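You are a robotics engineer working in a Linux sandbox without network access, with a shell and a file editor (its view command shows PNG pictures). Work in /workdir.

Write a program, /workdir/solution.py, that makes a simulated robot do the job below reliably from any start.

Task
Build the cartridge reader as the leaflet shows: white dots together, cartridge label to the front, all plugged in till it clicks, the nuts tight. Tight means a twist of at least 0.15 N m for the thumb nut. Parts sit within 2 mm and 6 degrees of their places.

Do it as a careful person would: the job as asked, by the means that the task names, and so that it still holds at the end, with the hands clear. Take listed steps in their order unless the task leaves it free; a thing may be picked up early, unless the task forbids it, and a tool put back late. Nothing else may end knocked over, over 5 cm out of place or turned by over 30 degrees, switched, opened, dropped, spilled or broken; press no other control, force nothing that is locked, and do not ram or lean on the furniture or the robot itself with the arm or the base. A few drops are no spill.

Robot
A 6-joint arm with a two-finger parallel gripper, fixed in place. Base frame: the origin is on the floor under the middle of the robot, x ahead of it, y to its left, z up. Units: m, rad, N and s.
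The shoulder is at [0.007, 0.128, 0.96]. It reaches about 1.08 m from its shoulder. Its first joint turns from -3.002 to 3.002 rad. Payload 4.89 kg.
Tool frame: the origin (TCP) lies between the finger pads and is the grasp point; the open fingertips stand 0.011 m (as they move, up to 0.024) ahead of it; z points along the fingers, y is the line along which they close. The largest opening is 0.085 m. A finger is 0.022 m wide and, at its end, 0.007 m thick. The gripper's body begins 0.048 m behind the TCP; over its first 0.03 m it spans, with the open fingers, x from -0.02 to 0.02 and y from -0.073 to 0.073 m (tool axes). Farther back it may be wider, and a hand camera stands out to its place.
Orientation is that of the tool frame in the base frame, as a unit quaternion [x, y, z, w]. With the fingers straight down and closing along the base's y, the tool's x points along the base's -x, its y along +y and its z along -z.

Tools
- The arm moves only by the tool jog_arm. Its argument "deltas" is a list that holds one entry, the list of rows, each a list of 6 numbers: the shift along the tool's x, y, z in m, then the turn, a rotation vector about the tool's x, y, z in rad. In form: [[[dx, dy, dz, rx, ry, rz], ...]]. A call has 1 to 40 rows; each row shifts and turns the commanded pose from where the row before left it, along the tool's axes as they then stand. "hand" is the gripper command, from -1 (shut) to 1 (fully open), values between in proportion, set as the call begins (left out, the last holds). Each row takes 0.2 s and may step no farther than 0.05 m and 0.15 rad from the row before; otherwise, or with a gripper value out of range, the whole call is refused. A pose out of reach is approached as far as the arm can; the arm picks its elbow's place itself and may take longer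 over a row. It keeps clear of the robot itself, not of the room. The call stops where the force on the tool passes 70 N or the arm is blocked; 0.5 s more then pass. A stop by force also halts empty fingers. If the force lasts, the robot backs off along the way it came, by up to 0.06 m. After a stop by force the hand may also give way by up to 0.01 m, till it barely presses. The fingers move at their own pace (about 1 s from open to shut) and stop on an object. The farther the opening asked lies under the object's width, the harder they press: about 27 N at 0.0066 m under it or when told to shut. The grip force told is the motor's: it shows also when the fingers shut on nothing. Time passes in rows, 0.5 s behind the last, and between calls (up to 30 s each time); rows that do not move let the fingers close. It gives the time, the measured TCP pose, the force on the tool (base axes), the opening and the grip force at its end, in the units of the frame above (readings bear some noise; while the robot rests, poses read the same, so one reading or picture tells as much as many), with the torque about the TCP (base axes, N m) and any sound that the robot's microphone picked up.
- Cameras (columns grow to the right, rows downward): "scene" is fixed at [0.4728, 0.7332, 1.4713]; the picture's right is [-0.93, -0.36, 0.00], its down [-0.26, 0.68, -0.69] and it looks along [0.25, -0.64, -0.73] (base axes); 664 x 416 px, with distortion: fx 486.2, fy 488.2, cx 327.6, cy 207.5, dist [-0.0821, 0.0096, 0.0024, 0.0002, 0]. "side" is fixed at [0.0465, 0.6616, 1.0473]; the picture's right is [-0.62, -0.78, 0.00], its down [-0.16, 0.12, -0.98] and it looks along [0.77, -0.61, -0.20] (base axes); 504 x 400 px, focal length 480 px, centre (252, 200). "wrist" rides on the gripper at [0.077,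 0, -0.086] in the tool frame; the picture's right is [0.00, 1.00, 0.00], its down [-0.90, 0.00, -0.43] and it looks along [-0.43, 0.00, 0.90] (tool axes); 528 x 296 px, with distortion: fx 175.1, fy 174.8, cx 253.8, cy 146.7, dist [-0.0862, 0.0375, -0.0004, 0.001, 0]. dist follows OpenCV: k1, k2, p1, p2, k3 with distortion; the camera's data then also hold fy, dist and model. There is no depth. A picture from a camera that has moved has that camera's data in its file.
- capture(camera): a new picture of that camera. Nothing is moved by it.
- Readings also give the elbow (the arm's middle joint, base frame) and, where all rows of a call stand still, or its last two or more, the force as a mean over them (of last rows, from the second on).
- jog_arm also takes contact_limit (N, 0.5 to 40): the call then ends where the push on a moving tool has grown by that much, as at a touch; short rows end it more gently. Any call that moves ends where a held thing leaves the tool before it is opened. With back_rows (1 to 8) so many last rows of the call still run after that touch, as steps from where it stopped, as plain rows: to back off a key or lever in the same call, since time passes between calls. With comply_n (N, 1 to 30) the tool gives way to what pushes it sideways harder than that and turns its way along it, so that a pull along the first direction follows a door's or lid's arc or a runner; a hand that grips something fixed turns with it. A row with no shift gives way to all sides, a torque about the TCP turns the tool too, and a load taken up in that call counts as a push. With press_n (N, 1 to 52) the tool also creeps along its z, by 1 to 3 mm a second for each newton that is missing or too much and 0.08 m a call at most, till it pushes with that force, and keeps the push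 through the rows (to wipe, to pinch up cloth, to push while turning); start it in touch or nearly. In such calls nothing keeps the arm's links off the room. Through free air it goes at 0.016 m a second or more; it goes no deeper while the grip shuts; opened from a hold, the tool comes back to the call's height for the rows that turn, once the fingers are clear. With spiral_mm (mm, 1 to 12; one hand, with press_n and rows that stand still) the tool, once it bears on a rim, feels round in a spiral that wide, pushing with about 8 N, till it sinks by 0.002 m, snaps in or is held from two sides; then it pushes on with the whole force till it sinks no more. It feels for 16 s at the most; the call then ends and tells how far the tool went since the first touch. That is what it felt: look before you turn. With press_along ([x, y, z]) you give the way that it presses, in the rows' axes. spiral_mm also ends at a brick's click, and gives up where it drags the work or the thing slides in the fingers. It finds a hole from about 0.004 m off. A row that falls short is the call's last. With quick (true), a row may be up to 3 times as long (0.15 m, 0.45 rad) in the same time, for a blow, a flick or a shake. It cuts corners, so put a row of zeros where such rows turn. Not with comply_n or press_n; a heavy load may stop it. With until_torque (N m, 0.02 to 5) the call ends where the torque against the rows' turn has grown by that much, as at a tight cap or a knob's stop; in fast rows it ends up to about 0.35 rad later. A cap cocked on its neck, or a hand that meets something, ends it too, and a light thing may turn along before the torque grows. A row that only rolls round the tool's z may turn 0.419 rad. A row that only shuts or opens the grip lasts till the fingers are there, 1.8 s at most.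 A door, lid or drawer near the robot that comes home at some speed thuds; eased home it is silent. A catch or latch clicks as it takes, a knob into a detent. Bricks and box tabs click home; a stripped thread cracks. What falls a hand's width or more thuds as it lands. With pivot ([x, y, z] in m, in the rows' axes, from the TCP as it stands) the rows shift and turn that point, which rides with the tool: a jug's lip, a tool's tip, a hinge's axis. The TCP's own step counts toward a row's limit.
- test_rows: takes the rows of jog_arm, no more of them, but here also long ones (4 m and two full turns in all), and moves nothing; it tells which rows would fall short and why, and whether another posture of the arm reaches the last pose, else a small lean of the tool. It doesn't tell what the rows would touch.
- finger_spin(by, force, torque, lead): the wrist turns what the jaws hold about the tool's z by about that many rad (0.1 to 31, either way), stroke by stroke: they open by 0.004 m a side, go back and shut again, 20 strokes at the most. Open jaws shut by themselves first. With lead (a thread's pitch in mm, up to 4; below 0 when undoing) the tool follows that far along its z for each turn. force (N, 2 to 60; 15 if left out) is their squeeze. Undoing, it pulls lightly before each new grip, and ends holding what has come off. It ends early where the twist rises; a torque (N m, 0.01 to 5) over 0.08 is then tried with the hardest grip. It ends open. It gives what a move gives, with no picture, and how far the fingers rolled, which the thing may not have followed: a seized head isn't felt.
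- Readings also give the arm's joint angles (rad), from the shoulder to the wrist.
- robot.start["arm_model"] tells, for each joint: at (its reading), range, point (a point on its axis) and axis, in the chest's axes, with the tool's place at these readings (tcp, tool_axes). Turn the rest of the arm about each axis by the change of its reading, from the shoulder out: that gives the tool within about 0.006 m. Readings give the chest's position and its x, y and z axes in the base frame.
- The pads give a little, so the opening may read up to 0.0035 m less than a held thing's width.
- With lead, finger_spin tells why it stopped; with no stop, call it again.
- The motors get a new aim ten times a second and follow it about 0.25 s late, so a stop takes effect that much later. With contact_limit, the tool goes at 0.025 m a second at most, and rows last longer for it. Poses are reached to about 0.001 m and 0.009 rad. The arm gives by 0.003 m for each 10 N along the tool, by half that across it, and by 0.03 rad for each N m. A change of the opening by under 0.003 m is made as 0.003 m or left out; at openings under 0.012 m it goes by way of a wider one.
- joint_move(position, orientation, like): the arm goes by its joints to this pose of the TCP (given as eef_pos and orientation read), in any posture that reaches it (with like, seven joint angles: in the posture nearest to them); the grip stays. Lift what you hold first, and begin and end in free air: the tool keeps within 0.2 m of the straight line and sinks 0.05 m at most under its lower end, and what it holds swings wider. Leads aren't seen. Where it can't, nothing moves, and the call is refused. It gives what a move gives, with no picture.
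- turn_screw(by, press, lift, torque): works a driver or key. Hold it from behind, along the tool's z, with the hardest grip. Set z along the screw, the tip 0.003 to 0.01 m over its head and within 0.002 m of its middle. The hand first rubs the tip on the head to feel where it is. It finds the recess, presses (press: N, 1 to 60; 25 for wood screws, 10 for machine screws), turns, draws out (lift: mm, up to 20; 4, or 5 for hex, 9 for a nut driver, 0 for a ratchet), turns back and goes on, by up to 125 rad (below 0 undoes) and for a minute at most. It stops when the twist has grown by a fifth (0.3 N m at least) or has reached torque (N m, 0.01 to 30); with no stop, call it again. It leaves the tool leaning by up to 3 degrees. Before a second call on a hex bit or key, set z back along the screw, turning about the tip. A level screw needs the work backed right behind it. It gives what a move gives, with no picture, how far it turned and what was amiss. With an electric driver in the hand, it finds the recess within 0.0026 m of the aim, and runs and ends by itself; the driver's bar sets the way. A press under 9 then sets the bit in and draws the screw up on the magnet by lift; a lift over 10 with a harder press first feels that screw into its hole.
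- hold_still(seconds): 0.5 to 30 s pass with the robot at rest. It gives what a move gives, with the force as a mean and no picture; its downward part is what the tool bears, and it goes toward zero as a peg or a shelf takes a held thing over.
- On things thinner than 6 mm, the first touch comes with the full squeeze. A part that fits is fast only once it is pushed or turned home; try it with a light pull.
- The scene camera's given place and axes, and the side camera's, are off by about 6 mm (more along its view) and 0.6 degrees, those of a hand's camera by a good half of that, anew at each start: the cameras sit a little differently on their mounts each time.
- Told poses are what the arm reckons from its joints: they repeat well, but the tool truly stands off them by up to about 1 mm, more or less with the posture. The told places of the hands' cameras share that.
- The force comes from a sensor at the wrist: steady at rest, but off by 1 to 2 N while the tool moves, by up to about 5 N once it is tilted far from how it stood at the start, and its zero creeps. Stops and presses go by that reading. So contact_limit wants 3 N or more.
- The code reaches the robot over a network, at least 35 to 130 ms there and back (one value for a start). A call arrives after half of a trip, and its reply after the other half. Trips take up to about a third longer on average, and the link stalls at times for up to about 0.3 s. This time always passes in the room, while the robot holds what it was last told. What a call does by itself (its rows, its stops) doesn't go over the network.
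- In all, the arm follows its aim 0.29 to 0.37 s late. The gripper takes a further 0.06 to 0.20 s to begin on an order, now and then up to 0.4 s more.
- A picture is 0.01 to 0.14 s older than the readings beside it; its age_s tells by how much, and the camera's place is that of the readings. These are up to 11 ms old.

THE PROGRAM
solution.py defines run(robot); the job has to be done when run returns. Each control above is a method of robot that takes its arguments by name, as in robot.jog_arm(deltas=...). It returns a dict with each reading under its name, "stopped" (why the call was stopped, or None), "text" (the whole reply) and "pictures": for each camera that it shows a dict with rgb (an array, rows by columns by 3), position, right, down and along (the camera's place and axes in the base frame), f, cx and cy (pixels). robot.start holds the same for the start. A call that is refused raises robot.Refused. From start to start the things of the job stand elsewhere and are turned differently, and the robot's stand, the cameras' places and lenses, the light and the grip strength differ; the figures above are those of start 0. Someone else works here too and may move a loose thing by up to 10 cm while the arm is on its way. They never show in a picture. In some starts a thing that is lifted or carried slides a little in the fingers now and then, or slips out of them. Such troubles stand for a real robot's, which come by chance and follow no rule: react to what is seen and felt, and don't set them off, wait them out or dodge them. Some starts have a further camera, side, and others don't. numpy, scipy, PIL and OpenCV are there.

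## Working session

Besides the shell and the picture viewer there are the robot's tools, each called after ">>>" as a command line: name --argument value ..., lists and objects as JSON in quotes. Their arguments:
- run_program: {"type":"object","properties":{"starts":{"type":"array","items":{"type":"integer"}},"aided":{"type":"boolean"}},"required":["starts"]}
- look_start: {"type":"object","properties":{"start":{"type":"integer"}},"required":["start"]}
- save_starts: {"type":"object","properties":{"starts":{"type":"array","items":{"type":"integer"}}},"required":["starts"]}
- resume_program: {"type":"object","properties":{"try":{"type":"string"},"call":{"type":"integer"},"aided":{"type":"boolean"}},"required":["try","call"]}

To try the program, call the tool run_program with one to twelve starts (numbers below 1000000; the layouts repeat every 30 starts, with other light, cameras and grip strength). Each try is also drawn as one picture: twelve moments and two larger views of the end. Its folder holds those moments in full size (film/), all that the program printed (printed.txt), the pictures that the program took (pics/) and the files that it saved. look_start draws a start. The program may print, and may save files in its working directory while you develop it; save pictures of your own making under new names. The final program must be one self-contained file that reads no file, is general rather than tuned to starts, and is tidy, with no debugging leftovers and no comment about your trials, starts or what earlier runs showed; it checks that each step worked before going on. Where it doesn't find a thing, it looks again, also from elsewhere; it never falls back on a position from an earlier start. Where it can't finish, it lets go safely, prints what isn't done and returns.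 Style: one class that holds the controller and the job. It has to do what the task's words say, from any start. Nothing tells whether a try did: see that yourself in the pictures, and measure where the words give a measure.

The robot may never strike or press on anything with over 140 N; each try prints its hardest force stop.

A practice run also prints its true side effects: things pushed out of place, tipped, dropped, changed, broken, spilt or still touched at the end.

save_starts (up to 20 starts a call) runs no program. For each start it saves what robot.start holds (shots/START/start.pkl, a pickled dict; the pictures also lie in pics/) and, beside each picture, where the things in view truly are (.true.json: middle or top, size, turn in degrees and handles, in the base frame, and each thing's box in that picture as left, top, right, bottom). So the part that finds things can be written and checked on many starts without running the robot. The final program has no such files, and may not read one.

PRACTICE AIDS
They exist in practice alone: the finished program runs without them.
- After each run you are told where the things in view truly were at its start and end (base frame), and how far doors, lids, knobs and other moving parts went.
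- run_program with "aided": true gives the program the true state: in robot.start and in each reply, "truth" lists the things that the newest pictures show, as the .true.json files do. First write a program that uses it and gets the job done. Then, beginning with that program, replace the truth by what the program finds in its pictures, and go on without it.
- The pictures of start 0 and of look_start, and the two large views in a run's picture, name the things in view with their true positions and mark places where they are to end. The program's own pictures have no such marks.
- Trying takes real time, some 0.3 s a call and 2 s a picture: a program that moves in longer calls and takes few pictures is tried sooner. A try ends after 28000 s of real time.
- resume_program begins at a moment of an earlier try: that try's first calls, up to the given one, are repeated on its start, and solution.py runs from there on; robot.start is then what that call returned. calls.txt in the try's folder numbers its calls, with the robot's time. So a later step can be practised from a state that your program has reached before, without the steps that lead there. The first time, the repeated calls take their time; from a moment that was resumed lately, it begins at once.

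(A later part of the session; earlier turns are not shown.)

```bash
cd /workdir; cat head.py
```

```text
from collections import namedtuple
from contextlib import suppress
from itertools import product
from types import SimpleNamespace

import cv2
import numpy as np
from scipy.optimize import least_squares, linprog
from scipy.spatial.transform import Rotation, Slerp

cv2.setNumThreads(1)
UP = np.array([0., 0., 1.])
STUDS = np.array([[52., 75, 0], [-52, 75, 0], [52, -75, 0], [-52, -75, 0]])
RINGS = STUDS + UP * 8.6
DOTS = np.array([[8., 66, 8.6], [-28, 66, 8.6], [8, 16, 8.6], [-30, 11, 8.6]])


def frame(place=(0, 0, 0), yaw=0., pitch=0., roll=0.):
    """A 4 x 4 pose from a place (mm) and three angles (degrees)."""
    pose = np.eye(4)
    pose[:3, :3] = Rotation.from_euler('ZYX', [yaw, pitch, roll], degrees=True).as_matrix()
    pose[:3, 3] = place
    return pose


def nudged(pose, step):
    """The pose shifted by step[:3] (mm) and turned by step[3:6] (degrees), along its own axes."""
    change = np.eye(4)
    change[:3, :3] = cv2.Rodrigues(np.radians(step[3:6]))[0]
    change[:3, 3] = step[:3]
    return pose @ change


def step_between(a, b):
    change = np.linalg.inv(a) @ b
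    return np.r_[change[:3, 3], Rotation.from_matrix(change[:3, :3]).as_rotvec(degrees=True)]


def carry(pose, points):
    return np.asarray(points, float) @ pose[:3, :3].T + pose[:3, 3]


def yaw_of(pose):
    return np.degrees(np.arctan2(-pose[0, 1], pose[1, 1]))


def tilt_of(pose):
    return np.degrees(np.arccos(np.clip(pose[2, 2], -1, 1)))


def wrap(angle):
    return (angle + 180) % 360 - 180


def tip_ahead(opening):
    """How far the fingertips stand ahead of the TCP."""
    return np.interp(opening, [15, 25, 35, 45, 60, 85], [24, 23.5, 22.7, 21.4, 18.4, 11.5])


def project(view, points, eye=None):
    """Pixels of points in the base frame; eye corrects the told camera."""
    eye = view.eye if eye is None else eye
    camera = nudged(view.told, eye)
    local = (np.asarray(points, float) - camera[:3, 3]) @ camera[:3, :3]
    x, y = np.moveaxis(np.clip(local[..., :2] / np.maximum(local[..., 2:], 1), -2, 2), -1, 0)
    k1, k2, p1, p2, k3 = view.dist
    r2 = x * x + y * y
    radial = 1 + r2 * (k1 + r2 * (k2 + r2 * k3))
    bent = np.stack([x * radial + 2 * p1 * x * y + p2 * (r2 + 2 * x * x),
                     y * radial + 2 * p2 * x * y + p1 * (r2 + 2 * y * y)], -1)
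    return bent * view.focal * (1 + eye[8] / 100) + view.centre + eye[6:8]


def make_view(picture, gap, opening, eye, gains):
    """A picture of the hand camera, whose told place lies by gap off the arm's readings."""
    told = frame(np.array(picture['position']) * 1000 - gap)
    u, _, vt = np.linalg.svd(np.array([picture['right'], picture['down'], picture['along']]).T)
    told[:3, :3] = u @ vt
    view = SimpleNamespace(
        rgb=np.asarray(picture['rgb'], np.float32) * gains, told=told, tool=told @ np.linalg.inv(MOUNT), eye=eye,
        opening=opening, focal=np.array([picture['f'], picture.get('fy', picture['f'])]),
        centre=np.array([picture['cx'], picture['cy']]), dist=picture.get('dist', np.zeros(5)))
    view.free, view.shades = unhidden(view), shades(view.rgb)
    return view


def unhidden(view):
    """The mask of the pixels that the gripper doesn't cover."""
    half, tip = view.opening / 2, tip_ahead(view.opening)
    pad = [(x, half + y, tip - z) for x in (-11, 11) for y, z in ((0, 0), (8, 0), (0, 38), (14, 38))]
    link = [(x, y, z) for x in (-18, 18) for y, z in ((half, tip - 38), (half + 28, tip - 40), (80, -55), (80, -70), (8, -55))]
    body = [(x, y, z) for x, z in ((20, -46), (-20, -46), (40, -70)) for y in (-75, 75)]
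    free = np.ones(view.rgb.shape[:2], np.uint8)
    for solid in (pad, link, body):
        for side in (1, -1):
            pixels = project(view, carry(view.tool, np.array(solid) * [1, side, 1]))
            cv2.fillConvexPoly(free, cv2.convexHull(pixels.round().astype(np.int32)), 0)
    return cv2.erode(free, np.ones((5, 5), np.uint8), borderValue=0)


def sample(view, image, points, blend=cv2.INTER_LINEAR):
    """The values of an image of the view at a table of points."""
    return cv2.remap(image, project(view, points).astype(np.float32), None, blend)


def plan(view, pose, half, step):
    """The view laid onto the xy plane of pose, and where that is seen; rows go with x, columns with y."""
    n = np.round(np.broadcast_to(half, 2) / step).astype(int)
    x, y = np.mgrid[-n[0]:n[0] + 1, -n[1]:n[1] + 1] * step
    pixels = project(view, carry(pose, np.stack([x, y, 0 * x], -1))).astype(np.float32)
    return (cv2.remap(view.rgb, pixels, None, cv2.INTER_CUBIC),
            cv2.remap(view.free, pixels, None, cv2.INTER_NEAREST) > 0)


def spot_mark(view, pose, point, outer, inner, reach):
    """The pixel of a bright ring or dot that lies within reach of a point of the board, or None."""
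    step, margin = .4, outer + 2
    around = pose @ frame(point)
    image, seen = plan(view, around, margin + reach, step)
    n = round(margin / step)
    radius = np.hypot(*np.mgrid[-n:n + 1, -n:n + 1]) * step
    shape = cv2.GaussianBlur(((radius < outer) & (radius >= inner)).astype(np.float32), (0, 0), 1.8)
    match = cv2.matchTemplate(image @ np.float32([1, 1, -.5]), shape, cv2.TM_CCOEFF_NORMED)
    i, j = np.unravel_index(match.argmax(), match.shape)
    if match[i, j] < .75 or not 0 < min(i, j) <= max(i, j) < len(match) - 1:
        return None
    if seen[i:i + 2 * n, j:j + 2 * n].mean() < .95:
        return None
    peak = [k + (a - c) / (a + c - 2 * b) / 2 - len(match) // 2
            for k, (a, b, c) in ((i, match[i - 1:i + 2, j]), (j, match[i, j - 1:j + 2]))]
    return project(view, carry(around, [peak[0] * step, peak[1] * step, 0]))


def board_marks(view, pose, reach):
    marks = [(point, spot_mark(view, pose, point, 6.6, 2.5, reach)) for point in RINGS]
    if reach <= 3:
        marks += [(point, spot_mark(view, pose, point, 2.2, 0, reach)) for point in DOTS]
    return [(view, point, pixel) for point, pixel in marks if pixel is not None]


def box(x, y, at=(0, 0), corner=0):
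    """The outline of a rectangle, x by y, with rounded corners if asked."""
    angles = np.radians([[a + b for b in ((0, 45, 90) if corner else (45,))] for a in (0, 90, 180, 270)])
    signs = np.array([[1, 1], [-1, 1], [-1, -1], [1, -1]])[:, None]
    arcs = corner * np.stack([np.cos(angles), np.sin(angles)], -1)
    return (signs * [x / 2 - corner, y / 2 - corner] + arcs).reshape(-1, 2) + at


def disc(diameter, at=(0, 0)):
    angles = np.linspace(0, 2 * np.pi, 16 if diameter > 6 else 10, endpoint=False)
    return np.c_[np.cos(angles), np.sin(angles)] * diameter / 2 * (1 + 3.3 / len(angles) ** 2) + at


def corners(solid):
    outline, low, high = solid[:3]
    return np.r_[np.c_[outline, np.full(len(outline), low)], np.c_[outline, np.full(len(outline), high)]]


def coverage(grid, polygons):
    """How much of each pixel lies inside all of the convex polygons."""
    lines = []
    for polygon in polygons:
        hull = cv2.convexHull(polygon.astype(np.float32))[:, 0]
        edge = np.roll(hull, -1, 0) - hull
        normal = edge[:, ::-1] * np.float32([-1, 1]) / (np.hypot(*edge.T)[:, None] + 1e-9)
        lines.append(np.c_[normal, -(normal * hull).sum(1)])
    return np.clip((np.concatenate(lines) @ grid).min(0) + .5, 0, 1)


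def faces(grid, solids, to_pixels, height):
    """Each pixel's share of the background and of each solid's side and end, seen from that height."""
    shares = np.zeros((1 + 2 * len(solids), grid.shape[1]), np.float32)
    shares[0] = 1
    for k, solid in enumerate(solids):
        low, high = solid[1:3]
        bottom, top = np.split(to_pixels(corners(solid)), 2)
        if high > low:
            layers = [[np.r_[bottom, top]], [top] if height > high else [bottom] if height < low else []]
        elif height < low:
            layers = []
        else:
            layers = [[bottom], [bottom, top]] if high < low else [[], [top]]
        for index, polygons in enumerate(layers, 1 + 2 * k):
            if polygons:
                cover = coverage(grid, polygons)
                shares[:index] *= 1 - cover
                shares[index] = cover
    return shares


def smooth(images, sigma):
    return np.array([cv2.GaussianBlur(image, (0, 0), sigma) for image in images])


def patches_of(views, solids, pose):
    """The parts of the views around a model, with each pixel's place in an ideal camera."""
    points = carry(pose, np.concatenate([corners(solid) for solid in solids]))
    patches = []
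    for view in views:
        pixels = project(view, points)
        left, top = np.maximum(pixels.min(0) - 8, 0).astype(int)
        right, bottom = np.minimum(pixels.max(0) + 9, view.free.shape[::-1]).astype(int)
        if min(right - left, bottom - top) < 12:
            continue
        focal, centre = view.focal * (1 + view.eye[8] / 100), view.centre + view.eye[6:8]
        lens = np.array([[focal[0], 0, centre[0]], [0, focal[1], centre[1]], [0, 0, 1]])
        raw = np.mgrid[top:bottom, left:right][::-1].reshape(2, -1).T.astype(np.float32)
        ideal = cv2.undistortPoints(raw[:, None], lens, view.dist)[:, 0] * focal[0]
        patches.append(SimpleNamespace(
            rgb=view.rgb[top:bottom, left:right].transpose(2, 0, 1).copy(), free=view.free[top:bottom, left:right],
            grid=np.float32([*ideal.T, np.ones(len(ideal))]), focal=focal[0], camera=nudged(view.told, view.eye)))
    return patches


def render(patch, solids, pose):
    local = np.linalg.inv(patch.camera) @ pose

    def to_pixels(points):
        points = carry(local, points)
        return points[:, :2] / points[:, 2:] * patch.focal

    height = np.linalg.inv(local)[2, 3]
    return faces(patch.grid, solids, to_pixels, height).reshape(-1, *patch.free.shape)


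def paint(patch, image, shares):
    """The colours, slowly varying over each face, that explain the image best."""
    flat, free = shares.reshape(len(shares), -1), patch.free.ravel()
    pixels = image.reshape(3, -1).T
    colours = np.linalg.solve((flat * free) @ flat.T + .1 * np.eye(len(flat)),
                              (flat * free) @ pixels + .1 * pixels.mean(0)).astype(np.float32)
    rest = image - (colours.T @ flat).reshape(image.shape)
    fields = np.broadcast_to(colours[:, :, None, None], (len(flat), *image.shape)).copy()
    for field, share in zip(fields, shares):
        pure = np.float32(share > .93) * patch.free
        if pure.sum() > 30:
            local = smooth([*(rest * pure), pure], 2.5)
            field += local[:3] / (local[3] + .01)
    return fields


def fit(patches, solids, start, slack, blurs=(1.5, 1.5, 1, 1, .5, .5, 0, 0, 0, 0)):
    """The pose near start in which the model explains the patches best, and the misfit that is left.

    slack tells how far each of the pose's six figures is expected to be off.
    """
    slack = np.array(slack, float)
    size = max(np.abs(solid[0]).max() for solid in solids)
    probes = np.diag([.2] * 3 + [10 / size] * 3)[slack > 0]
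    pose, misfit = start, 0
    for blur in blurs:
        sigma = np.hypot(.7, blur)
        stiffness = np.diag(slack[slack > 0] ** -2.)
        pull = -stiffness @ step_between(start, pose)[slack > 0]
        misfit = 0
        for patch in patches:
            image = smooth(patch.rgb, blur) if blur else patch.rgb
            sharp = render(patch, solids, pose)
            shares = smooth(sharp, sigma)
            fields = paint(patch, image, shares)
            rest = image - np.einsum('kij,kcij->cij', shares, fields)
            changes = [render(patch, solids, nudged(pose, probe)) - sharp for probe in probes]
            slopes = np.array([smooth(np.einsum('kij,kcij->cij', change, fields), sigma).ravel() / probe.sum()
                               for change, probe in zip(changes, probes)])
            squares = (rest ** 2).sum(0)
            weights = np.tile((patch.free / (squares + 30 ** 2)).ravel(), 3) / sigma ** 2
            stiffness += (slopes * weights) @ slopes.T
            pull += (slopes * weights) @ rest.ravel()
            misfit += (patch.free * np.log1p(squares / 30 ** 2)).sum()
        step = np.zeros(6)
        step[slack > 0] = 1.4 * np.linalg.solve(stiffness, pull)
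        pose = nudged(pose, step)
    return SimpleNamespace(pose=pose, misfit=misfit)


def shades(rgb):
    """Masks of the colours that tell the things apart."""
    hue, strength, value = cv2.split(cv2.cvtColor(cv2.GaussianBlur(rgb, (0, 0), .6), cv2.COLOR_RGB2HSV))

    def tint(low, high, least):
        return ((hue - low) % 360 < high - low) & (strength > least) & (value > 60)

    mat, table = tint(190, 214.5, .5), tint(125, 190, .17)
    grey = (strength * value < 55) & ~table
    dark, white, brass = grey & (value < 125), (strength < .33) & (value > 140) & ~table, tint(30, 90, .12)
    return dict(
        mat=mat, table=table, ground=mat | table, grey=grey, dark=dark, dim=value < 145,
        black=dark & (strength * value < 25),
        white=white, brass=brass | grey & (value > 215), shiny=brass | white,
        clear=tint(125, 220, .1) & (value > 90) & ~dark, slate=tint(200, 235, .15) & ~mat, navy=tint(214.5, 245, .2),
        purple=tint(240, 300, .2), red=tint(-22, 12, .25), orange=tint(13, 33, .45))


def shade_plans(views, names, pose, half, step):
    """Top views of some colours' masks on the xy plane of pose, each place taken from the nearest views."""
    n = np.round(np.broadcast_to(half, 2) / step).astype(int)
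    x, y = np.mgrid[-n[0]:n[0] + 1, -n[1]:n[1] + 1] * step
    points = carry(pose, np.stack([x, y, 0 * x], -1))
    sums, total = np.zeros((len(names), *x.shape)), 1e-40
    for view in views:
        pixels = project(view, points).astype(np.float32)
        weight = cv2.remap(view.free, pixels, None, cv2.INTER_NEAREST) * ((points - view.told[:3, 3]) ** 2).sum(-1) ** -4.
        sums += [cv2.remap(np.float32(view.shades[name]), pixels, None, cv2.INTER_LINEAR) * weight for name in names]
        total += weight
    return np.float32(sums / total)


def search(views, kind, middle, half, on_ground=True):
    """Places around middle that look like that kind of thing: (score, pose), best first."""
    solids = MODELS[kind]
    first = next(solid for solid in solids if solid[3])
    size = np.hypot(*first[0].T).max() + 7
    step = 1.25 if size < 50 else 2.5
    around = first[3] if not on_ground else 'clear' if kind == 'cartridge' else 'ground'
    names = [*sorted({solid[3] for solid in solids if solid[3]}), around]
    n = round(size / step)
    plans = shade_plans(views, names, frame([*middle[:2], middle[2] + first[2]]), np.add(half, n * step), step)
    if not on_ground:
        plans[-1] = 1 - plans[-1]
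    yaws = [0] if kind in ROUND else np.arange(0, 360, 10 if size < 50 else 5)
    scores = []
    for yaw in yaws:
        labels = np.zeros((2 * n + 1, 2 * n + 1), np.uint8)
        for outline, _, _, name in solids:
            pixels = outline @ frame(yaw=yaw)[1::-1, :2].T / step + n
            cv2.fillConvexPoly(labels, (pixels * 16).round().astype(np.int32), names.index(name) + 1 if name else 99, shift=4)
        away = cv2.distanceTransform(np.uint8(labels == 0), cv2.DIST_L2, 3) * step
        labels[(away > 2.5) & (away < 6.5)] = len(names)
        masks = [np.float32(labels == k + 1) for k in range(len(names))]
        scores.append(np.prod([
            (cv2.matchTemplate(plan, mask / mask.sum(), cv2.TM_CCORR) + .02) ** min(1, mask.sum() * step ** 2 / 70)
            for plan, mask in zip(plans, masks)], 0))
    best = np.max(scores, 0)
    peaks = []
    while len(peaks) < 8 and best.max() > .15:
        i, j = np.unravel_index(best.argmax(), best.shape)
        place = middle + np.r_[(np.array([i, j]) - np.array(best.shape) // 2) * step, 0]
        peaks.append((float(best[i, j]), frame(place, yaws[np.argmax([score[i, j] for score in scores])])))
        cv2.circle(best, (int(j), int(i)), round(size / step * .7), 0, -1)
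    return peaks


def colour_balance(view):
    """The gains that give the mat and the table their usual colours."""
    return np.float32([150, 275, 318]) / sum(np.median(view.rgb[view.shades[name] & (view.free > 0)], 0) for name in ('mat', 'table'))


def adjust(marks, pose, slack, eye_slack=None):
    """The board's pose that fits its marks, the camera's corrections if they may vary too, and the miss in pixels."""
    eye = marks[0][0].eye

    def corrections(x):
        return eye if eye_slack is None else x[6:] * eye_slack

    def misses(x):
        board = nudged(pose, x[:6] * slack)
        return np.concatenate([project(view, carry(board, point), corrections(x)) - pixel
                               for view, point, pixel in marks] + [.15 * x])

    start = np.zeros(6) if eye_slack is None else np.r_[np.zeros(6), eye / eye_slack]
    best = least_squares(misses, start, loss='soft_l1', f_scale=.3)
    return nudged(pose, best.x[:6] * slack), corrections(best.x), np.sqrt(np.mean(best.fun[:2 * len(marks)] ** 2))


def read_dot(views, kind, pose, slack):
    """The exact pose of a chip or module by its white dot, or None where that doesn't show."""
    point = next(np.r_[outline.mean(0), high] for outline, _, high, name in MODELS[kind] if name == 'white')
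    marks = [(view, point, spot_mark(view, pose, point, 2.2, 0, 3.4)) for view in views]
    marks = [mark for mark in marks if mark[2] is not None]
    if len(marks) < .7 * len(views):
        return None
    pose, _, miss = adjust(marks, pose, np.array(slack))
    return pose if miss < .6 else None


def read_rim(views, kind, start, slack, widest=14):
    """The exact pose of a plate by its rim, a bright line on the cover and an edge of colour on the board, or None."""
    outward = np.repeat([[1., 0, 0], [-1, 0, 0], [0, 1, 0], [0, -1, 0]], 12, 0)
    along = outward[:, [1, 0, 2]] * np.tile(np.linspace(-.8, .8, 12), 4)[:, None]
    half, middle = RIMS[kind]
    rim = (outward + along) * half + middle
    pose, change = start, np.zeros(6)
    for reach in np.geomspace(widest, 2, 4):
        across = carry(pose, rim[:, None] + outward[:, None] * np.arange(-reach - 2, reach + 2.1, .25)[:, None])
        hits = []
        for view in views:
            pixels = project(view, across).astype(np.float32)
            red, green, _ = cv2.split(cv2.remap(view.rgb, pixels, None, cv2.INTER_CUBIC))
            if kind == 'cover':
                ridge = red[:, 8:-8] - np.maximum(red[:, :-16], red[:, 16:])
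            else:
                purple = np.cumsum(np.clip(red - green, -70, 15), 1)
                ridge = (2 * purple[:, 8:-8] - purple[:, :-16] - purple[:, 16:]) / 8
            free = cv2.remap(view.free, pixels, None, cv2.INTER_NEAREST)
            ridge = ridge * free[:, :-16] * free[:, 16:]
            seen = free[:, len(free.T) // 2] & (ridge.max(1) > 15)
            hits += [(nudged(view.told, view.eye)[:3, 3], across[k, 8 + ridge[k].argmax()], rim[k], outward[k])
                     for k in np.flatnonzero(seen)]
        if len(hits) < 6 * len(views):
            return None
        cameras, points, rims, normals = np.swapaxes(hits, 0, 1)

        def misses(x):
            near, far = carry(np.linalg.inv(nudged(start, x * slack)), [cameras, points])
            met = near + (far - near) * ((rims - near) / (far - near))[:, 2:]
            return np.r_[((met - rims) * normals).sum(1), .3 * x]

        best = least_squares(misses, change, loss='cauchy', f_scale=reach / 7)
        pose, change = nudged(start, best.x * slack), best.x
    agreeing = np.abs(normals[np.abs(best.fun[:-6]) < .6, :2]).sum(0)
    return pose if agreeing.min() >= 6 * len(views) else None


def came_along(before, after, pose):
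    """Whether the plate in that pose has moved with the hand from one view to the next, rather than stayed."""
    first, seen = plan(before, pose, (55, 80), 1.)
    stayed, moved = (plan(after, where, (55, 80), 1.) for where in (pose, after.tool @ np.linalg.inv(before.tool) @ pose))
    seen &= stayed[1]
    return np.abs(moved[0] - first)[seen].sum() < np.abs(stayed[0] - first)[seen].sum()


def outline_map(view, kind):
    """Where the view shows the outline of a flat part; a line that stands alone counts most."""
    if kind == 'cover':
        marks = np.clip((cv2.morphologyEx(view.rgb[..., 0], cv2.MORPH_TOPHAT, np.ones((4, 4))) - 8) / 14, 0, 1)
    else:
        solid = cv2.morphologyEx(np.float32(view.shades[MODELS[kind][0][3]]), cv2.MORPH_CLOSE, np.ones((9, 9)))
        marks = cv2.morphologyEx(solid, cv2.MORPH_GRADIENT, np.ones((2, 2)))
    return marks * view.free / (cv2.GaussianBlur(marks, (0, 0), 4) + .1)


def search_outline(views, kind, middle, half):
    """The score and pose of a plate or a fallen cartridge around middle. In four close views it may lean, too."""
    slant, counted = (35, 4) if len(views) == 4 else (3, 2)
    size, centre = RIMS[kind]
    outlines = [outline_map(view, kind) for view in views]
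    square = np.array([(*point, 0) for s in np.linspace(-.85, .85, 5) for point in ((1, s), (-1, s), (s, 1), (s, -1))])
    chance = np.random.default_rng(0)
    guesses = chance.uniform(-1, 1, (30000, 6)) * [*half, slant, 90, slant, slant] + [*middle + UP * max(slant, centre[2]), 0, 0, 0]
    spread = np.repeat([.75, 46 / size[0]], 3) * np.where([1, 1, 0, 1, 0, 0], 1, slant / 35)
    for blur in np.geomspace(7, 1.2, 16):
        rims = guesses[:, None, :3] + square * size @ Rotation.from_euler('ZYX', guesses[:, 3:], degrees=True).inv().as_matrix()
        scores = np.sort([sample(view, cv2.GaussianBlur(outline, (0, 0), blur) ** .5, rims).mean(1)
                          for view, outline in zip(views, outlines)], 0)[-counted:].mean(0)
        best = guesses[np.argsort(-scores)[:400]]
        guesses = np.r_[best, best.repeat(20, 0) + chance.normal(0, blur * spread, (8000, 6))]
    # The outline is the same both ways round: a plate's dark slot or the cartridge's white label tells which.
    if kind in PLATES:
        marks, images = square * [7.5, 29, 0] + [40, 0, 10], [np.float32(view.shades['black']) for view in views]
    else:
        marks = np.r_[square * [9, 15, 0] + [14, 0, 4], square[:, ::-1] * [0, 6, 3] + [29, 0, 0]]
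        images = [view.rgb.min(2) for view in views]
    pose = max((frame(best[0, :3], *best[0, 3:]) @ frame(yaw=turn) for turn in (0, 180)),
               key=lambda pose: sum(sample(view, image, carry(pose, [marks])).sum() for view, image in zip(views, images)))
    return scores.max() * (tilt_of(pose) < 50), pose @ (frame(np.negative(centre)) if kind in PLATES else frame((-29, 0, 0), 0, 90))


def room_map(views, pose, half, name):
    """Top view, in steps of 2 mm, of where any of the views shows that shade."""
    x, y = np.mgrid[-half:half + 1:2, -half:half + 1:2]
    points = carry(pose, np.stack([x, y, 0 * x], -1))
    return points, np.max([sample(view, view.shades[name] * view.free, points, cv2.INTER_NEAREST) for view in views], 0)


def unchanged(view, earlier):
    """Where a view shows the same as the earlier one that was taken from its place."""
    old = min(earlier, key=lambda other: np.abs(other.told - view.told).sum())
    now, then = (cv2.GaussianBlur(image, (0, 0), .7) for image in (view.rgb, old.rgb))
    then *= np.median(now / (then + 1), (0, 1))
    around = np.ones((3, 3), np.uint8)
    same = np.maximum(now - cv2.dilate(then, around), cv2.erode(then, around) - now).max(2) < 18
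    return cv2.morphologyEx(np.uint8(same), cv2.MORPH_OPEN, np.ones((5, 5), np.uint8))


def share(views, name, points):
    """For each point, the share of the views with a free sight of it that show that shade there."""
    free = [sample(view, view.free, points[None], cv2.INTER_NEAREST)[0] for view in views]
    shown = [sample(view, view.shades[name] * view.free, points[None], cv2.INTER_NEAREST)[0] for view in views]
    return np.sum(shown, 0) / np.maximum(np.sum(free, 0), 1)


def lumps(points, filled):
    """The patches of a top view: their points, and the sides and pose of the rectangle around each, longest in y."""
    count, labels = cv2.connectedComponents(cv2.morphologyEx(np.uint8(filled), cv2.MORPH_OPEN, np.ones((3, 3), np.uint8)))
    for patch in (points[labels == k] for k in range(1, count)):
        centre, sides, angle = cv2.minAreaRect(np.float32(patch[:, :2]))
        pose = frame((*centre, patch[0, 2]), angle + 90 * (sides[0] > sides[1]))
        yield SimpleNamespace(points=patch, width=min(sides) + 2, length=max(sides) + 2, pose=pose)


MODELS = dict(
    base=[(box(126, 172, corner=6), 0, 10, 'slate'), (box(6.4, 70.4, (-59, 0)), 10, 10, None)],
    spacer=[(disc(13.2), 0, 9.8, 'white'), (disc(5.4), 9.8, 0, None)],
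    board=[(box(124, 170), 7, 8.6, 'purple'), (box(17, 62, (40, 0)), 8.6, 20.6, 'dark')],
    chip=[(box(16, 35), 0, 5.3, None), (box(13.4, 36.2), 4.8, 8.2, 'dark'),
          (box(4.7, 21, (0, -3.2)), 8.2, 8.2, None), (disc(4.4, (0, 14.3)), 8.2, 8.2, 'white')],
    display=[(box(25.6, 32.3), 4.5, 8.2, None), (box(27.3, 42), 8.2, 9.6, 'red'),
             (disc(4.3, (0, 17.4)), 9.6, 9.6, 'white'), (box(19.4, 32.7, (0, -2.8)), 9.6, 12.3, 'grey')],
    controller=[(box(18, 41), 1, 8.2, None), (box(18, 44.5), 8.2, 9.8, 'navy'),
                (disc(4.4, (0, 17.9)), 9.8, 9.8, 'white'), (box(8.2, 8.2, (0, .9)), 9.8, 10.3, 'dim'),
                (box(7, 8.6, (0, -18.5)), 9.8, 12.4, 'grey')],
    cover=[(box(18.6, 61.4), 25, 33.6, 'dark')],
    nut=[(disc(21.3), 3.8, 11.8, 'shiny'), (disc(5.5), 11.8, 2, 'dim')],
    cartridge=[(box(8.7, 51.5), 5.5, 58, 'orange'), (box(2.8, 14.2, (-2.3, 0)), 58, 58, 'white')],
    knob=[(disc(19.7), 0, 14.5, 'red')])
# The parts that may fall on their heads, as they look then.
HEADS = dict(nut=[(disc(21.3), 0, 8), (disc(11), 8, 11.8), (disc(5.5), 11.8, 2)], knob=[(disc(19.7), 0, 14.5), (disc(6), 14.5, 4)])
# What else stands in the fingers' way: the mat with its pegs and ribs, studs, sockets, the shaft, the clear plate.
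BULK = dict(
    mat=[(box(300, 640, (-10, 0)), -4, 0)] + [(box(3, 3, (-110, y)), 0, 5) for y in (-66, -22, 22, 66)]
    + [(box(90, 3, (65, y)), 0, 7) for y in (155, 275)],
    base=[(box(4, 4, stud[:2]), 10, 56) for stud in STUDS],
    board=[(box(17, 37, (x, 42)), 8.6, 12.6) for x in (8, -28)]
    + [(box(18, 42, (8, -10)), 8.6, 17), (box(26, 33, (-30, -10)), 8.6, 17), (box(6, 6, (-12, -50)), 8.6, 47)],
    cover=[(box(126, 172, (-40, 0)), 0, 24)])
ROUND = ('spacer', 'nut', 'knob')
PLATES = ('board', 'cover')
RIMS = dict(board=((62, 85, 0), (0, 0, 8.6)), cover=((62.75, 85.75, 0), (-40, 0, 24.1)),
            cartridge=((29.5, 26.2, 0), (0, 0, 4.4)))
# The parts that stand on two rows of pins: half the distance between the rows, and half their length.
PINS = dict(chip=(7.6, 17), display=(11.4, 15), controller=(7.6, 19))
MOUNT = frame((76.8, 0, -86), 90, 0, -25.49)
```

```bash
cd /workdir; sed -n 1,440p job.py
```

```text
# Each kind is gripped across its x, with the fingertips at tips. It shows with at least that score, may slide in the
# fingers by play and goes that deep into its seat. A plug has bitten once so little is left, and takes that push.
Kind = namedtuple('Kind', 'tips width score play depth bite push', defaults=(0, 0))
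KINDS = dict(
    spacer=Kind((0, 0, 1.5), 12.5, .55, 1.5, 46), board=Kind((40, 0, 10.5), 16.5, .5, 0, 36),
    chip=Kind((0, 0, 4.5), 16, .45, .6, 4, 2.2, 24), display=Kind((0, 0, 6), 26.8, .2, .6, 7, 4.2, 26),
    controller=Kind((0, 0, 5.5), 18.4, .18, .6, 7, 4.2, 26), cover=Kind((0, 0, 26), 18.7, .88, 0, 35),
    nut=Kind((0, 0, 3), 20, .42, 1, 10), knob=Kind((0, 0, 5), 19.5, .5, 1, 12, 3, 20),
    cartridge=Kind((0, 0, 42), 9, .25, .8, 32, 7, 25))
# The leaflet's steps: each part's place in the frame of the base, whose x points to the back.
STEPS = [*(('spacer', (x, y, 10)) for x, y, _ in STUDS), ('board', (0, 0, 12.9)), ('chip', (8, 42, 22)),
         ('chip', (-28, 42, 22)), ('display', (-30, -10, 23.5)), ('controller', (8, -10, 23.5)), ('cover', (40, 0, 21.2)),
         *(('nut', (x, y, 46)) for x, y, _ in STUDS), ('knob', (-12, -50, 48.5)), ('cartridge', (40, 0, 24.5))]
# Where a plug is tried, across and along its seat.
PROBES = [(0, 0), (.9, 0), (-.9, 0), (0, 1.3), (0, -1.3), (.9, 1.3), (-.9, -1.3), (.9, -1.3), (-.9, 1.3)]
# How much higher the hand has to stay while such a part lies wherever it fell.
HEADROOM = dict(board=80, cover=80, cartridge=30)
BENCH = 744
# How far the arm gives under a push from below, in mm for each newton.
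GIVE = .48


class Unfinished(Exception):
    """The job can't go on."""


class Setback(Exception):
    """The part at hand has to be fetched anew."""


def hand_pose(place, heading, lean=0.):
    """The tool pointing down, turned to a heading and leant about its closing line."""
    return frame(place, heading, 180 + lean)


def shifted(pose, shift):
    return frame(shift) @ pose


def swing(place):
    """The first joint's angle with the tool above a place."""
    x, y = place[0] - 60, place[1]
    return np.degrees(np.arctan2(y, x) - np.arcsin(133 / max(np.hypot(x, y), 200)))


def twist(pose):
    """The tool's heading away from the middle of the wrist's range."""
    return wrap(yaw_of(pose) - swing(pose[:3, 3]))


def overreach(pose):
    """By how much the arm would have to be longer for a pose."""
    x, y, z = carry(pose, [0, 0, -242]) - [60, 0, 960]
    return np.hypot(np.sqrt(max(x * x + y * y - 133 ** 2, 0)) - 100, z) - 803


def within_reach(pose, tip):
    """The tool's pose, leant outward about its fingertips where the arm wouldn't reach it from above."""
    tips = carry(pose, UP * tip)
    lean = nudged(frame(tips), np.r_[0, 0, 0, np.cross(tips, UP) / np.hypot(*tips[:2])]) @ frame(-tips)
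    for _ in range(30):
        if max(overreach(pose), overreach(nudged(pose, [0, 0, -80, 0, 0, 0]))) > 0:
            pose = lean @ pose
    return pose


def apart(a, b):
    return np.hypot(*(a[:2, 3] - b[:2, 3]))


def waist(kind):
    """The middle of a part's body, in its own frame."""
    return UP * np.mean(MODELS[kind][0][1:3])


def tipped(kind, middle, heading, tilt):
    """The pose of a part that is tipped toward the camera's side of a hand with that heading."""
    return frame(middle, heading, -tilt) @ frame(-waist(kind), -90 * (kind in ROUND))


def body(kind, pose):
    """The corners of a part in a pose, and its foot."""
    return carry(pose, np.concatenate([corners(solid) for solid in MODELS[kind] + BULK.get(kind, [])] + [np.zeros((1, 3))]))


def laid(kind, spot, heading, tilt):
    """The pose of a tipped part that lies on a spot."""
    pose = tipped(kind, spot, heading, tilt)
    return shifted(pose, UP * (spot[2] - body(kind, pose)[:, 2].min()))


def size_of(kind):
    """How far apart the fingers hold a part along each of its axes."""
    size = np.ptp(body(kind, np.eye(4)), axis=0)
    size[:2 if kind in ROUND else 1] = KINDS[kind].width
    return size


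def width_of(kind, part, tool):
    return size_of(kind)[np.abs(tool[:3, 1] @ part[:3, :3]).argmax()]


def grips(kind, part, yaw):
    """The ways to grip a part: its pose, turned from yaw in steps if it is round, and that of the fingertips."""
    tilt, turns, tips = tilt_of(part), yaw + np.arange(0, 360, 15), KINDS[kind].tips
    if kind not in ROUND and (kind in PLATES or tilt < 45):
        return [(part, part @ hand_pose(tips, side)) for side in (90, -90, 0, 180)[:4 if kind in PINS else 2]]
    if tilt < 1:
        options = [(frame(part[:3, 3], turn), frame(part[:3, 3], turn) @ hand_pose(tips, 90)) for turn in turns]
        return [option for option in options if abs(twist(option[1])) < 98]
    middle, toward = carry(part, waist(kind)), np.degrees(np.arctan2(-part[1, 2], -part[0, 2]))
    depth, sides = (7, (0, 180, 90, -90)) if tilt > 45 else (4, (0, 180))
    return [(tipped(kind, middle, heading, tilt), hand_pose(middle - UP * depth, heading + side))
            for heading in ([yaw_of(part)] if kind in PINS else turns if tilt > 179 else [toward]) for side in sides]


def finger_sweep(tool, width, opening):
    """Points on the underside of the room that the fingers and their links take while they close to a width."""
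    tips = [(x, y, 0) for x in np.linspace(-11, 11, 9) for y in np.linspace(width / 2 + 1, opening / 2 + 7.5, 6)]
    links = [(x, opening / 2 + y, -z) for x in np.linspace(-18, 18, 9)
             for y, z in ((11, 18), (14, 36), (19, 38), (24, 41), (28, 44), (32, 50), (33, 56))]
    side = np.array(tips + links) + UP * tip_ahead(width)
    return carry(tool, np.r_[side, side * [1, -1, 1]])


class Builder:
    """Moves the arm, finds the parts with the hand camera and builds the cartridge reader."""

    def __init__(self, robot):
        self.robot, self.reply = robot, robot.start
        self.aim, self.adrift, self.told = self.tool, True, ''
        self.eye, self.gains, self.gaps = np.zeros(9), np.ones(3, np.float32), []
        self.base = self.mat = None
        self.overview, self.surveys, self.struck_off, self.standing = [], 0, [], {}
        self.views, self.record, self.held, self.home, self.lost = [], [], None, None, None
        self.bumps, self.slides, self.headroom = [], 0, 0
        self.done = []

    # The arm

    @property
    def tool(self):
        pose = frame(np.array(self.reply['eef_pos']) * 1000)
        pose[:3, :3] = Rotation.from_quat(self.reply['orientation']).as_matrix()
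        return pose

    @property
    def opening(self):
        return self.reply['width'] * 1000

    def call(self, control, **arguments):
        self.reply = getattr(self.robot, control)(**arguments)
        self.told += self.reply['text']
        if self.reply['stopped'] or 'out of reach' in self.reply['text'] or {'press_n', 'lead'} & set(arguments):
            self.aim, self.adrift = self.tool, True
        if self.held and (self.opening < self.held.width - 5 or 'left the tool' in self.reply['text']):
            self.headroom = HEADROOM.get(self.held.kind, 0)
            self.aim, self.adrift, self.lost = self.tool, True, (self.tool @ self.held.pose)[:3, 3]
            raise Setback('it slipped out of the fingers')
        return not self.reply['stopped']

    def move(self, goal, stride=45, opening=None, **options):
        """Goes straight to the goal, turning the wrist within its range. Tells whether it got there."""
        ends = np.array([self.aim, goal])
        headings = [swing(pose[:3, 3]) + twist(pose) for pose in ends]
        leans = Rotation.from_matrix([(pose @ hand_pose(0, heading).T)[:3, :3] for heading, pose in zip(headings, ends)])
        way, lean = np.linalg.norm(np.diff(ends[:, :3, 3], axis=0)), np.degrees((leans[0].inv() * leans[1]).magnitude())
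        rolls_only = way + lean + 180 - tilt_of(goal) < 1e-4
        count = int(max(way / stride, (np.ptp(headings) + lean) / (23 if rolls_only else 8))) + 1
        poses = []
        for share in np.linspace(0, 1, count + 1):
            pose = frame([1 - share, share] @ ends[:, :3, 3])
            pose[:3, :3] = Slerp([0, 1], leans)(share).as_matrix()
            poses.append(pose @ hand_pose(0, np.interp(share, [0, 1], headings)))
        rows = [(step_between(a, b) * np.repeat([1e-3, np.pi / 180], 3)).round(7).tolist() for a, b in zip(poses, poses[1:])]
        rows.append([0.] * 6)
        if opening is not None:
            options['hand'] = opening / 42.5 - 1
        self.aim = goal
        return all(self.call('jog_arm', deltas=[rows[k:k + 38]], **options) for k in range(0, len(rows), 38))

    def settle(self, goal):
        """Goes to a pose close by in free air, exactly, also where a touch has left the aim uncertain."""
        if np.abs(step_between(self.aim, goal)).max() > .01:
            self.move(goal)
        if self.adrift or np.abs(step_between(goal, self.tool)).max() > 1.2:
            self.adrift = False
            try:
                self.call('joint_move', position=(goal[:3, 3] / 1000).tolist(), like=self.reply['joint angles'],
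                          orientation=Rotation.from_matrix(goal[:3, :3]).as_quat().tolist())
            except self.robot.Refused:
                self.adrift = True

    def travel(self, goal, opening=None):
        """Goes to a pose by a way on which the fingers and what they hold clear the studs."""
        hanging = 24 if self.opening < 80 or (opening or 85) < 80 else 12
        if self.held:
            hanging = max(hanging, *(pose[2, 3] - body(self.held.kind, pose @ self.held.pose)[:, 2].min() for pose in (self.aim, goal)))
        level = (BENCH if self.base is None else self.base[2, 3]) + 70 + hanging + self.headroom
        if apart(self.aim, goal) > 3 or abs(wrap(yaw_of(goal) - yaw_of(self.aim))) > 5:
            if self.aim[2, 3] < level - .1:
                self.move(shifted(self.aim, UP * (level - self.aim[2, 3])), 30)
            self.move(shifted(goal, UP * max(level - goal[2, 3], 0)), opening=opening)
        elif opening is not None:
            self.move(goal, opening=opening)
        self.settle(goal)

    def feel(self, goal, limit=6):
        """Goes gently to the goal or to the first touch. Tells how far short it ends."""
        self.move(goal, 5, contact_limit=limit)
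        self.adrift = True
        return np.linalg.norm(self.tool[:3, 3] - goal[:3, 3])

    def press(self, force, **options):
        """Pushes straight down."""
        self.call('jog_arm', deltas=[[[0.] * 6] * 8], press_n=force, press_along=(-self.aim[2, :3]).tolist(), **options)
        if not self.reply['stopped']:
            self.aim = shifted(self.aim, UP * -GIVE * self.reply['ft_force'][2])

    def set_opening(self, opening):
        self.call('jog_arm', deltas=[[[0.] * 6]], hand=min(opening, 85) / 42.5 - 1)

    def let_go(self):
        """Eases off, opens a little and draws the fingers back along their length."""
        if self.held:
            held, self.held = self.held, None
            if self.aim[2, 3] < self.tool[2, 3] - 2:
                self.move(shifted(self.tool, -UP))
            self.set_opening(max(self.opening, held.width) + (14 if held.kind in PLATES else 7))
            self.move(nudged(self.aim, [0, 0, -35, 0, 0, 0]), 12)

    # Seeing

    def look(self):
        picture = self.robot.capture(camera='wrist')['pictures']['wrist']
        self.gaps.append(np.array(picture['position']) * 1000 - (self.tool @ MOUNT)[:3, 3])
        return make_view(picture, np.mean(self.gaps, 0), self.opening, self.eye, self.gains)

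    def look_from(self, pose):
        while overreach(pose) > 0:
            pose = shifted(pose, -5 * pose[:3, 3] * [1, 1, 0] / np.hypot(*pose[:2, 3]))
        self.travel(pose, None if self.opening > 80 else 85)
        return self.look()

    def look_around(self, place, height=82):
        """Four views of a place, one from each side."""
        above = np.r_[place[:2], self.base[2, 3] + max(height, 82 + self.headroom)]
        turns = [-135, -45, 45, 135][::-1 if twist(self.aim) > 0 else 1]
        self.views = [self.look_from(hand_pose(above, swing(above) + turn)) for turn in turns]
        return self.views

    def has(self, kind):
        return any(name == kind for name, _ in self.done)

    def relief(self, points, least=0):
        """The height of the known things under points; only of those that are at least that wide."""
        things = [('mat', self.mat), ('base', self.base), *self.standing.items()]
        things += [(kind, self.base @ frame(place)) for kind, place in self.done]
        height = np.full(points.shape[:-1], self.mat[2, 3] - 4)
        for kind, pose in things:
            local = carry(np.linalg.inv(pose), points)[..., :2]
            for outline, low, high, *_ in MODELS.get(kind, []) + BULK.get(kind, []):
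                under = ((local > outline.min(0) - 1.2) & (local < outline.max(0) + 1.2)).all(-1)
                if np.ptp(outline, axis=0).min() >= least:
                    height = np.where(under, np.maximum(height, pose[2, 3] + max(low, high)), height)
        return height

    def find_base(self):
        """Finds the base roughly, from high above the bench."""
        for x, y in ((600, 90), (500, -150), (500, 300), (700, -150), (700, 300)):
            view = self.look_from(hand_pose([x, y, BENCH + 356], 0, -8))
            if min(view.shades['mat'].mean(), view.shades['table'].mean()) < .01:
                continue
            self.gains = self.gains * colour_balance(view)
            found = search([self.look()], 'base', np.array([x + 130., y, BENCH]), (280, 330))
            if found and found[0][0] > .65:
                self.base = frame(found[0][1][:3, 3], wrap(2 * yaw_of(found[0][1])) / 2)
                return
        raise Unfinished("the base wasn't found")

    def calibrate(self):
        """Works out how the hand camera truly sits, from views of the board's rings."""
        for _ in range(3):
            rough = self.locate('board')
            place, views = np.r_[rough[:2, 3], BENCH + 9], list(self.views)
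            for turn, angle, lean, height in ((-60, 40, -30, 107), (0, 10, 0, 150), (60, 40, -30, 107), (90, 15, 0, 87)):
                pose = hand_pose(place + UP * height, swing(place) + turn, lean)
                camera = carry(pose, [77, 0, -86]) - place
                back = frame(yaw=yaw_of(pose))[:3, 0] * camera[2] * np.tan(np.radians(angle))
                views.append(self.look_from(shifted(pose, -back - camera * [1, 1, 0])))
            if self.read_board(views, rough, np.array([5, 5, 5, .5, .5, .5, 1, 1, 1])) is not None:
                return
            self.eye[:] = 0
        raise Unfinished("the hand camera couldn't be checked against the board")

    def read_board(self, views, pose, eye_slack=None):
        """The board's exact pose by its rings and dots, or None where they don't agree."""
        for reach in (18, 8, 3, 2):
            marks = [mark for view in (views[:4] if reach > 8 else views) for mark in board_marks(view, pose, reach)]
            if len(marks) < 6:
                return None
            pose, self.eye[:], miss = adjust(marks, pose, np.full(6, 10), eye_slack)
        dots = sum(point[0] in DOTS[:, 0] for _, point, _ in marks)
        purple = shade_plans(views, ['purple'], pose @ frame(UP * 8.6), (55, 80), 4.).mean()
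        return pose if miss < .5 and len(marks) >= 3 * len(views) and dots >= 4 and purple > .2 else None

    def measure_base(self):
        """Finds the bare base exactly, with its yellow strip at the front."""
        solids = MODELS['base']
        for _ in range(3):
            views = self.look_around(self.base[:3, 3], 112)
            starts = [frame(pose[:3, 3], yaw_of(pose) + turn) for turn in (0, 180)
                      for _, pose in search(views, 'base', self.base[:3, 3], (40, 40))[:1]]
            strips = [shade_plans(views, ['brass'], pose @ frame((-59, 0, 10)), (8, 30), 1.).mean() for pose in starts]
            if max(strips, default=0) < .2:
                self.find_base()
                continue
            start = starts[np.argmax(strips)]
            self.base = fit(patches_of(views, solids, start), solids, start, (5, 5, 5, 0, 0, 3), (3, 2, 1, 1, .5, 0, 0)).pose
            if self.track_base([]):
                self.mat = self.base
                return
        raise Unfinished("the base's studs weren't found")

    def track_base(self, things):
        """Follows the base with these things on it: by the uppermost plate, else by its studs. Tells whether it could."""
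        for kind, place in [thing for thing in things if thing[0] in PLATES][-1:]:
            pose = self.measure(kind, self.base @ frame(place))
            down = pose is not None and pose[2, 3] < self.base[2, 3] + place[2] + 22 and tilt_of(pose) < 6
            if down:
                base = frame([*carry(pose, np.negative(place))[:2], self.base[2, 3]], yaw_of(pose))
                self.note('track', 'base', kind, step_between(self.base, base)[[0, 1, 5]].round(2), round(pose[2, 3] - base[2, 3] - place[2], 1))
                self.base = base
            return down
        base, found = self.base, []
        for _ in range(2):
            base = fit(patches_of(self.views, MODELS['base'], base), MODELS['base'], base, (5, 5, 0, 0, 0, 3), (3, 2, 1, .5)).pose
        for stud in STUDS:
            spaced = any(np.allclose(place[:2], stud[:2]) for _, place in things)
            solids = [(disc(13.2), 10, 19.8), (disc(4), 19.8, 55)] if spaced else [(disc(4), 10, 55)]
            found.append(fit(patches_of(self.views, solids, base @ frame(stud)), solids, base @ frame(stud), (2, 2, 0, 0, 0, 0)).pose[:3, 3])
        best = least_squares(lambda x: (carry(base @ frame((*x[:2], 0), x[2]), STUDS) - found).ravel(), np.zeros(3))
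        agreed = np.abs(best.fun).max() < 1.2
        self.note('track', 'base', step_between(self.base, base @ frame((*best.x[:2], 0), best.x[2]))[[0, 1, 5]].round(2), np.abs(best.fun).max().round(2))
        if agreed:
            self.base = base @ frame((*best.x[:2], 0), best.x[2])
        return agreed

    def survey(self):
        """Takes pictures of the whole bench; each time from other places."""
        heading = (0, 25, -25)[self.surveys % 3]
        stations = [(x, y * side) for x, side in ((-160, 1), (-10, -1)) for y in (280, 0, -280)]
        camera = hand_pose(UP * 156, heading) @ frame((-77, 0, 0))
        self.overview = [self.look_from(self.base @ frame((x + 20 * (self.surveys % 2), y, 0)) @ camera) for x, y in stations]
        self.surveys, self.struck_off = self.surveys + 1, []
        self.list_standing()

    def list_standing(self):
        """Notes the tall loose parts, which the fingers have to stay clear of."""
        self.standing = {kind: pose for kind in ('cover', 'cartridge') if not self.has(kind)
                         for pose in self.sightings(self.overview, kind, self.base[:3, 3], (220, 460))[:1]}

    def off_work(self, pose):
        """How far beside the base a pose is."""
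        return (np.abs(step_between(self.base, pose)[:2]) - [63, 86]).max()

    def upright(self, views, kind, middle, half, least=1.):
        """Where the views show small parts of a kind standing on the bench, the likeliest first."""
        return [pose for score, pose in search(views, kind, np.r_[middle[:2], self.base[2, 3]], half)
                if score > KINDS[kind].score * least and self.off_work(pose) > 0]

    def sightings(self, views, kind, middle, half, least=1.):
        """Where the views show loose parts of a kind, whichever way up."""
        if kind in PLATES or kind == 'cartridge' and not self.upright(views, kind, middle, half, 1.8):
            score, pose = search_outline(views, kind, np.r_[middle[:2], self.base[2, 3]], half)
            if score > (KINDS[kind].score if kind in PLATES else .8):
                return [pose]
        found = [] if kind in PLATES else self.upright(views, kind, middle, half, least)
        if kind in PINS and not found:
            return [self.lying(views, kind, lump) for lump in self.footprints(views, kind, middle, max(half))]
        return found

    def footprints(self, views, kind, middle, half):
        """The patches of ground that something of a kind's length and colour covers, whichever way up it lies."""
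        points, bare = room_map(views, frame([*middle[:2], self.mat[2, 3] + 3]), half, 'ground')
        colour, size = next(solid[3] for solid in MODELS[kind] if solid[3]), size_of(kind)
        found = list(lumps(points, (bare == 0) & (self.relief(points) < self.mat[2, 3] + 8)))
        for lump in found:
            lump.colour = share(views, colour, lump.points)
        return [lump for lump in sorted(found, key=lambda lump: -lump.colour.mean())
                if -9 < lump.length - size[1] < 8 and lump.width < size[0] + 8 + 40 * (kind not in PINS) and lump.colour.mean() > .15]

    def lying(self, views, kind, lump):
        """The pose of a chip or module by its footprint: upright if its dot shows, else on its back or its side."""
        spot, heading = lump.pose[:3, 3] - UP * 3, yaw_of(lump.pose)
        for turn in (0, 180):
            pose = read_dot(views, kind, frame(spot, heading + turn), (3, 3, 1, 0, 0, 6))
            if pose is not None:
                return pose
        coloured = 4 * lump.colour.sum() / np.prod(size_of(kind)[:2])
        top = np.average(carry(np.linalg.inv(lump.pose), lump.points)[:, 0], weights=lump.colour)
        self.note('lump', kind, lump.pose, round(lump.width), round(lump.length), str(round(coloured, 2)), top)
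        return laid(kind, spot, heading + 180 * (top > 0), 180 if coloured > .62 else 90)

    def stray(self, kind):
        """The rough pose of a part that the latest inspection shows fallen on or against the work, or None."""
        if kind in PLATES:
            return None
        top, size, found = self.relief(self.base[:3, 3], 100), np.sort(size_of(kind)), []
        seats = [self.base @ frame(place) for name, place in STEPS if name == kind and kind in ROUND]
        for height in top + np.arange(6, 27, 2):
            points, same = room_map(self.views, frame([*self.base[:2, 3], height]), 130, 'same')
            found += [lump for lump in lumps(points, same == 0) if self.off_work(lump.pose) < 0
                      and .7 * size[2] < lump.length < size[2] + 14 and 12 * len(lump.points) > size[0] * size[2]
                      and all(apart(lump.pose, seat) > 7 for seat in seats)]
        if not found and kind not in ROUND:
            found = [lump for lump in self.footprints(self.views, kind, self.base[:3, 3], 140) if self.off_work(lump.pose) < 22]
            top = self.mat[2, 3]
        if not found:
            return None
        pose = max(found, key=lambda lump: len(lump.points)).pose
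        spot = np.r_[pose[:2, 3], max(top, pose[2, 3] - 10)]
        return laid(kind, spot, yaw_of(pose) + 90, 90) if kind == 'cartridge' else frame(spot, yaw_of(pose))

    def locate(self, kind):
        """Hovers above a loose part of that kind, with four views of it at hand, and tells its rough pose."""
        last_seen, self.lost = [] if self.lost is None else [self.lost], None
        for surveys, least in enumerate((1, 1, .7, .5)):
            if surveys:
                self.survey()
            places = [pose[:3, 3] for pose in self.sightings(self.overview, kind, carry(self.base, [-10, 0, 0]), (220, 460), least)]
            places = [place for place in places if all(name != kind or apart(frame(place), other) > 8 for name, other in self.struck_off)]
            for place in ([self.base[:3, 3]] * len(last_seen) if surveys else last_seen) + places:
                self.struck_off += [(kind, frame(place))] * (kind not in PLATES)
                for _ in range(3):
                    found = self.sightings(self.look_around(place), kind, place, (120, 120), least)
                    if not found:
                        break
                    pose = min(found, key=lambda pose: apart(pose, frame(place)))
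```

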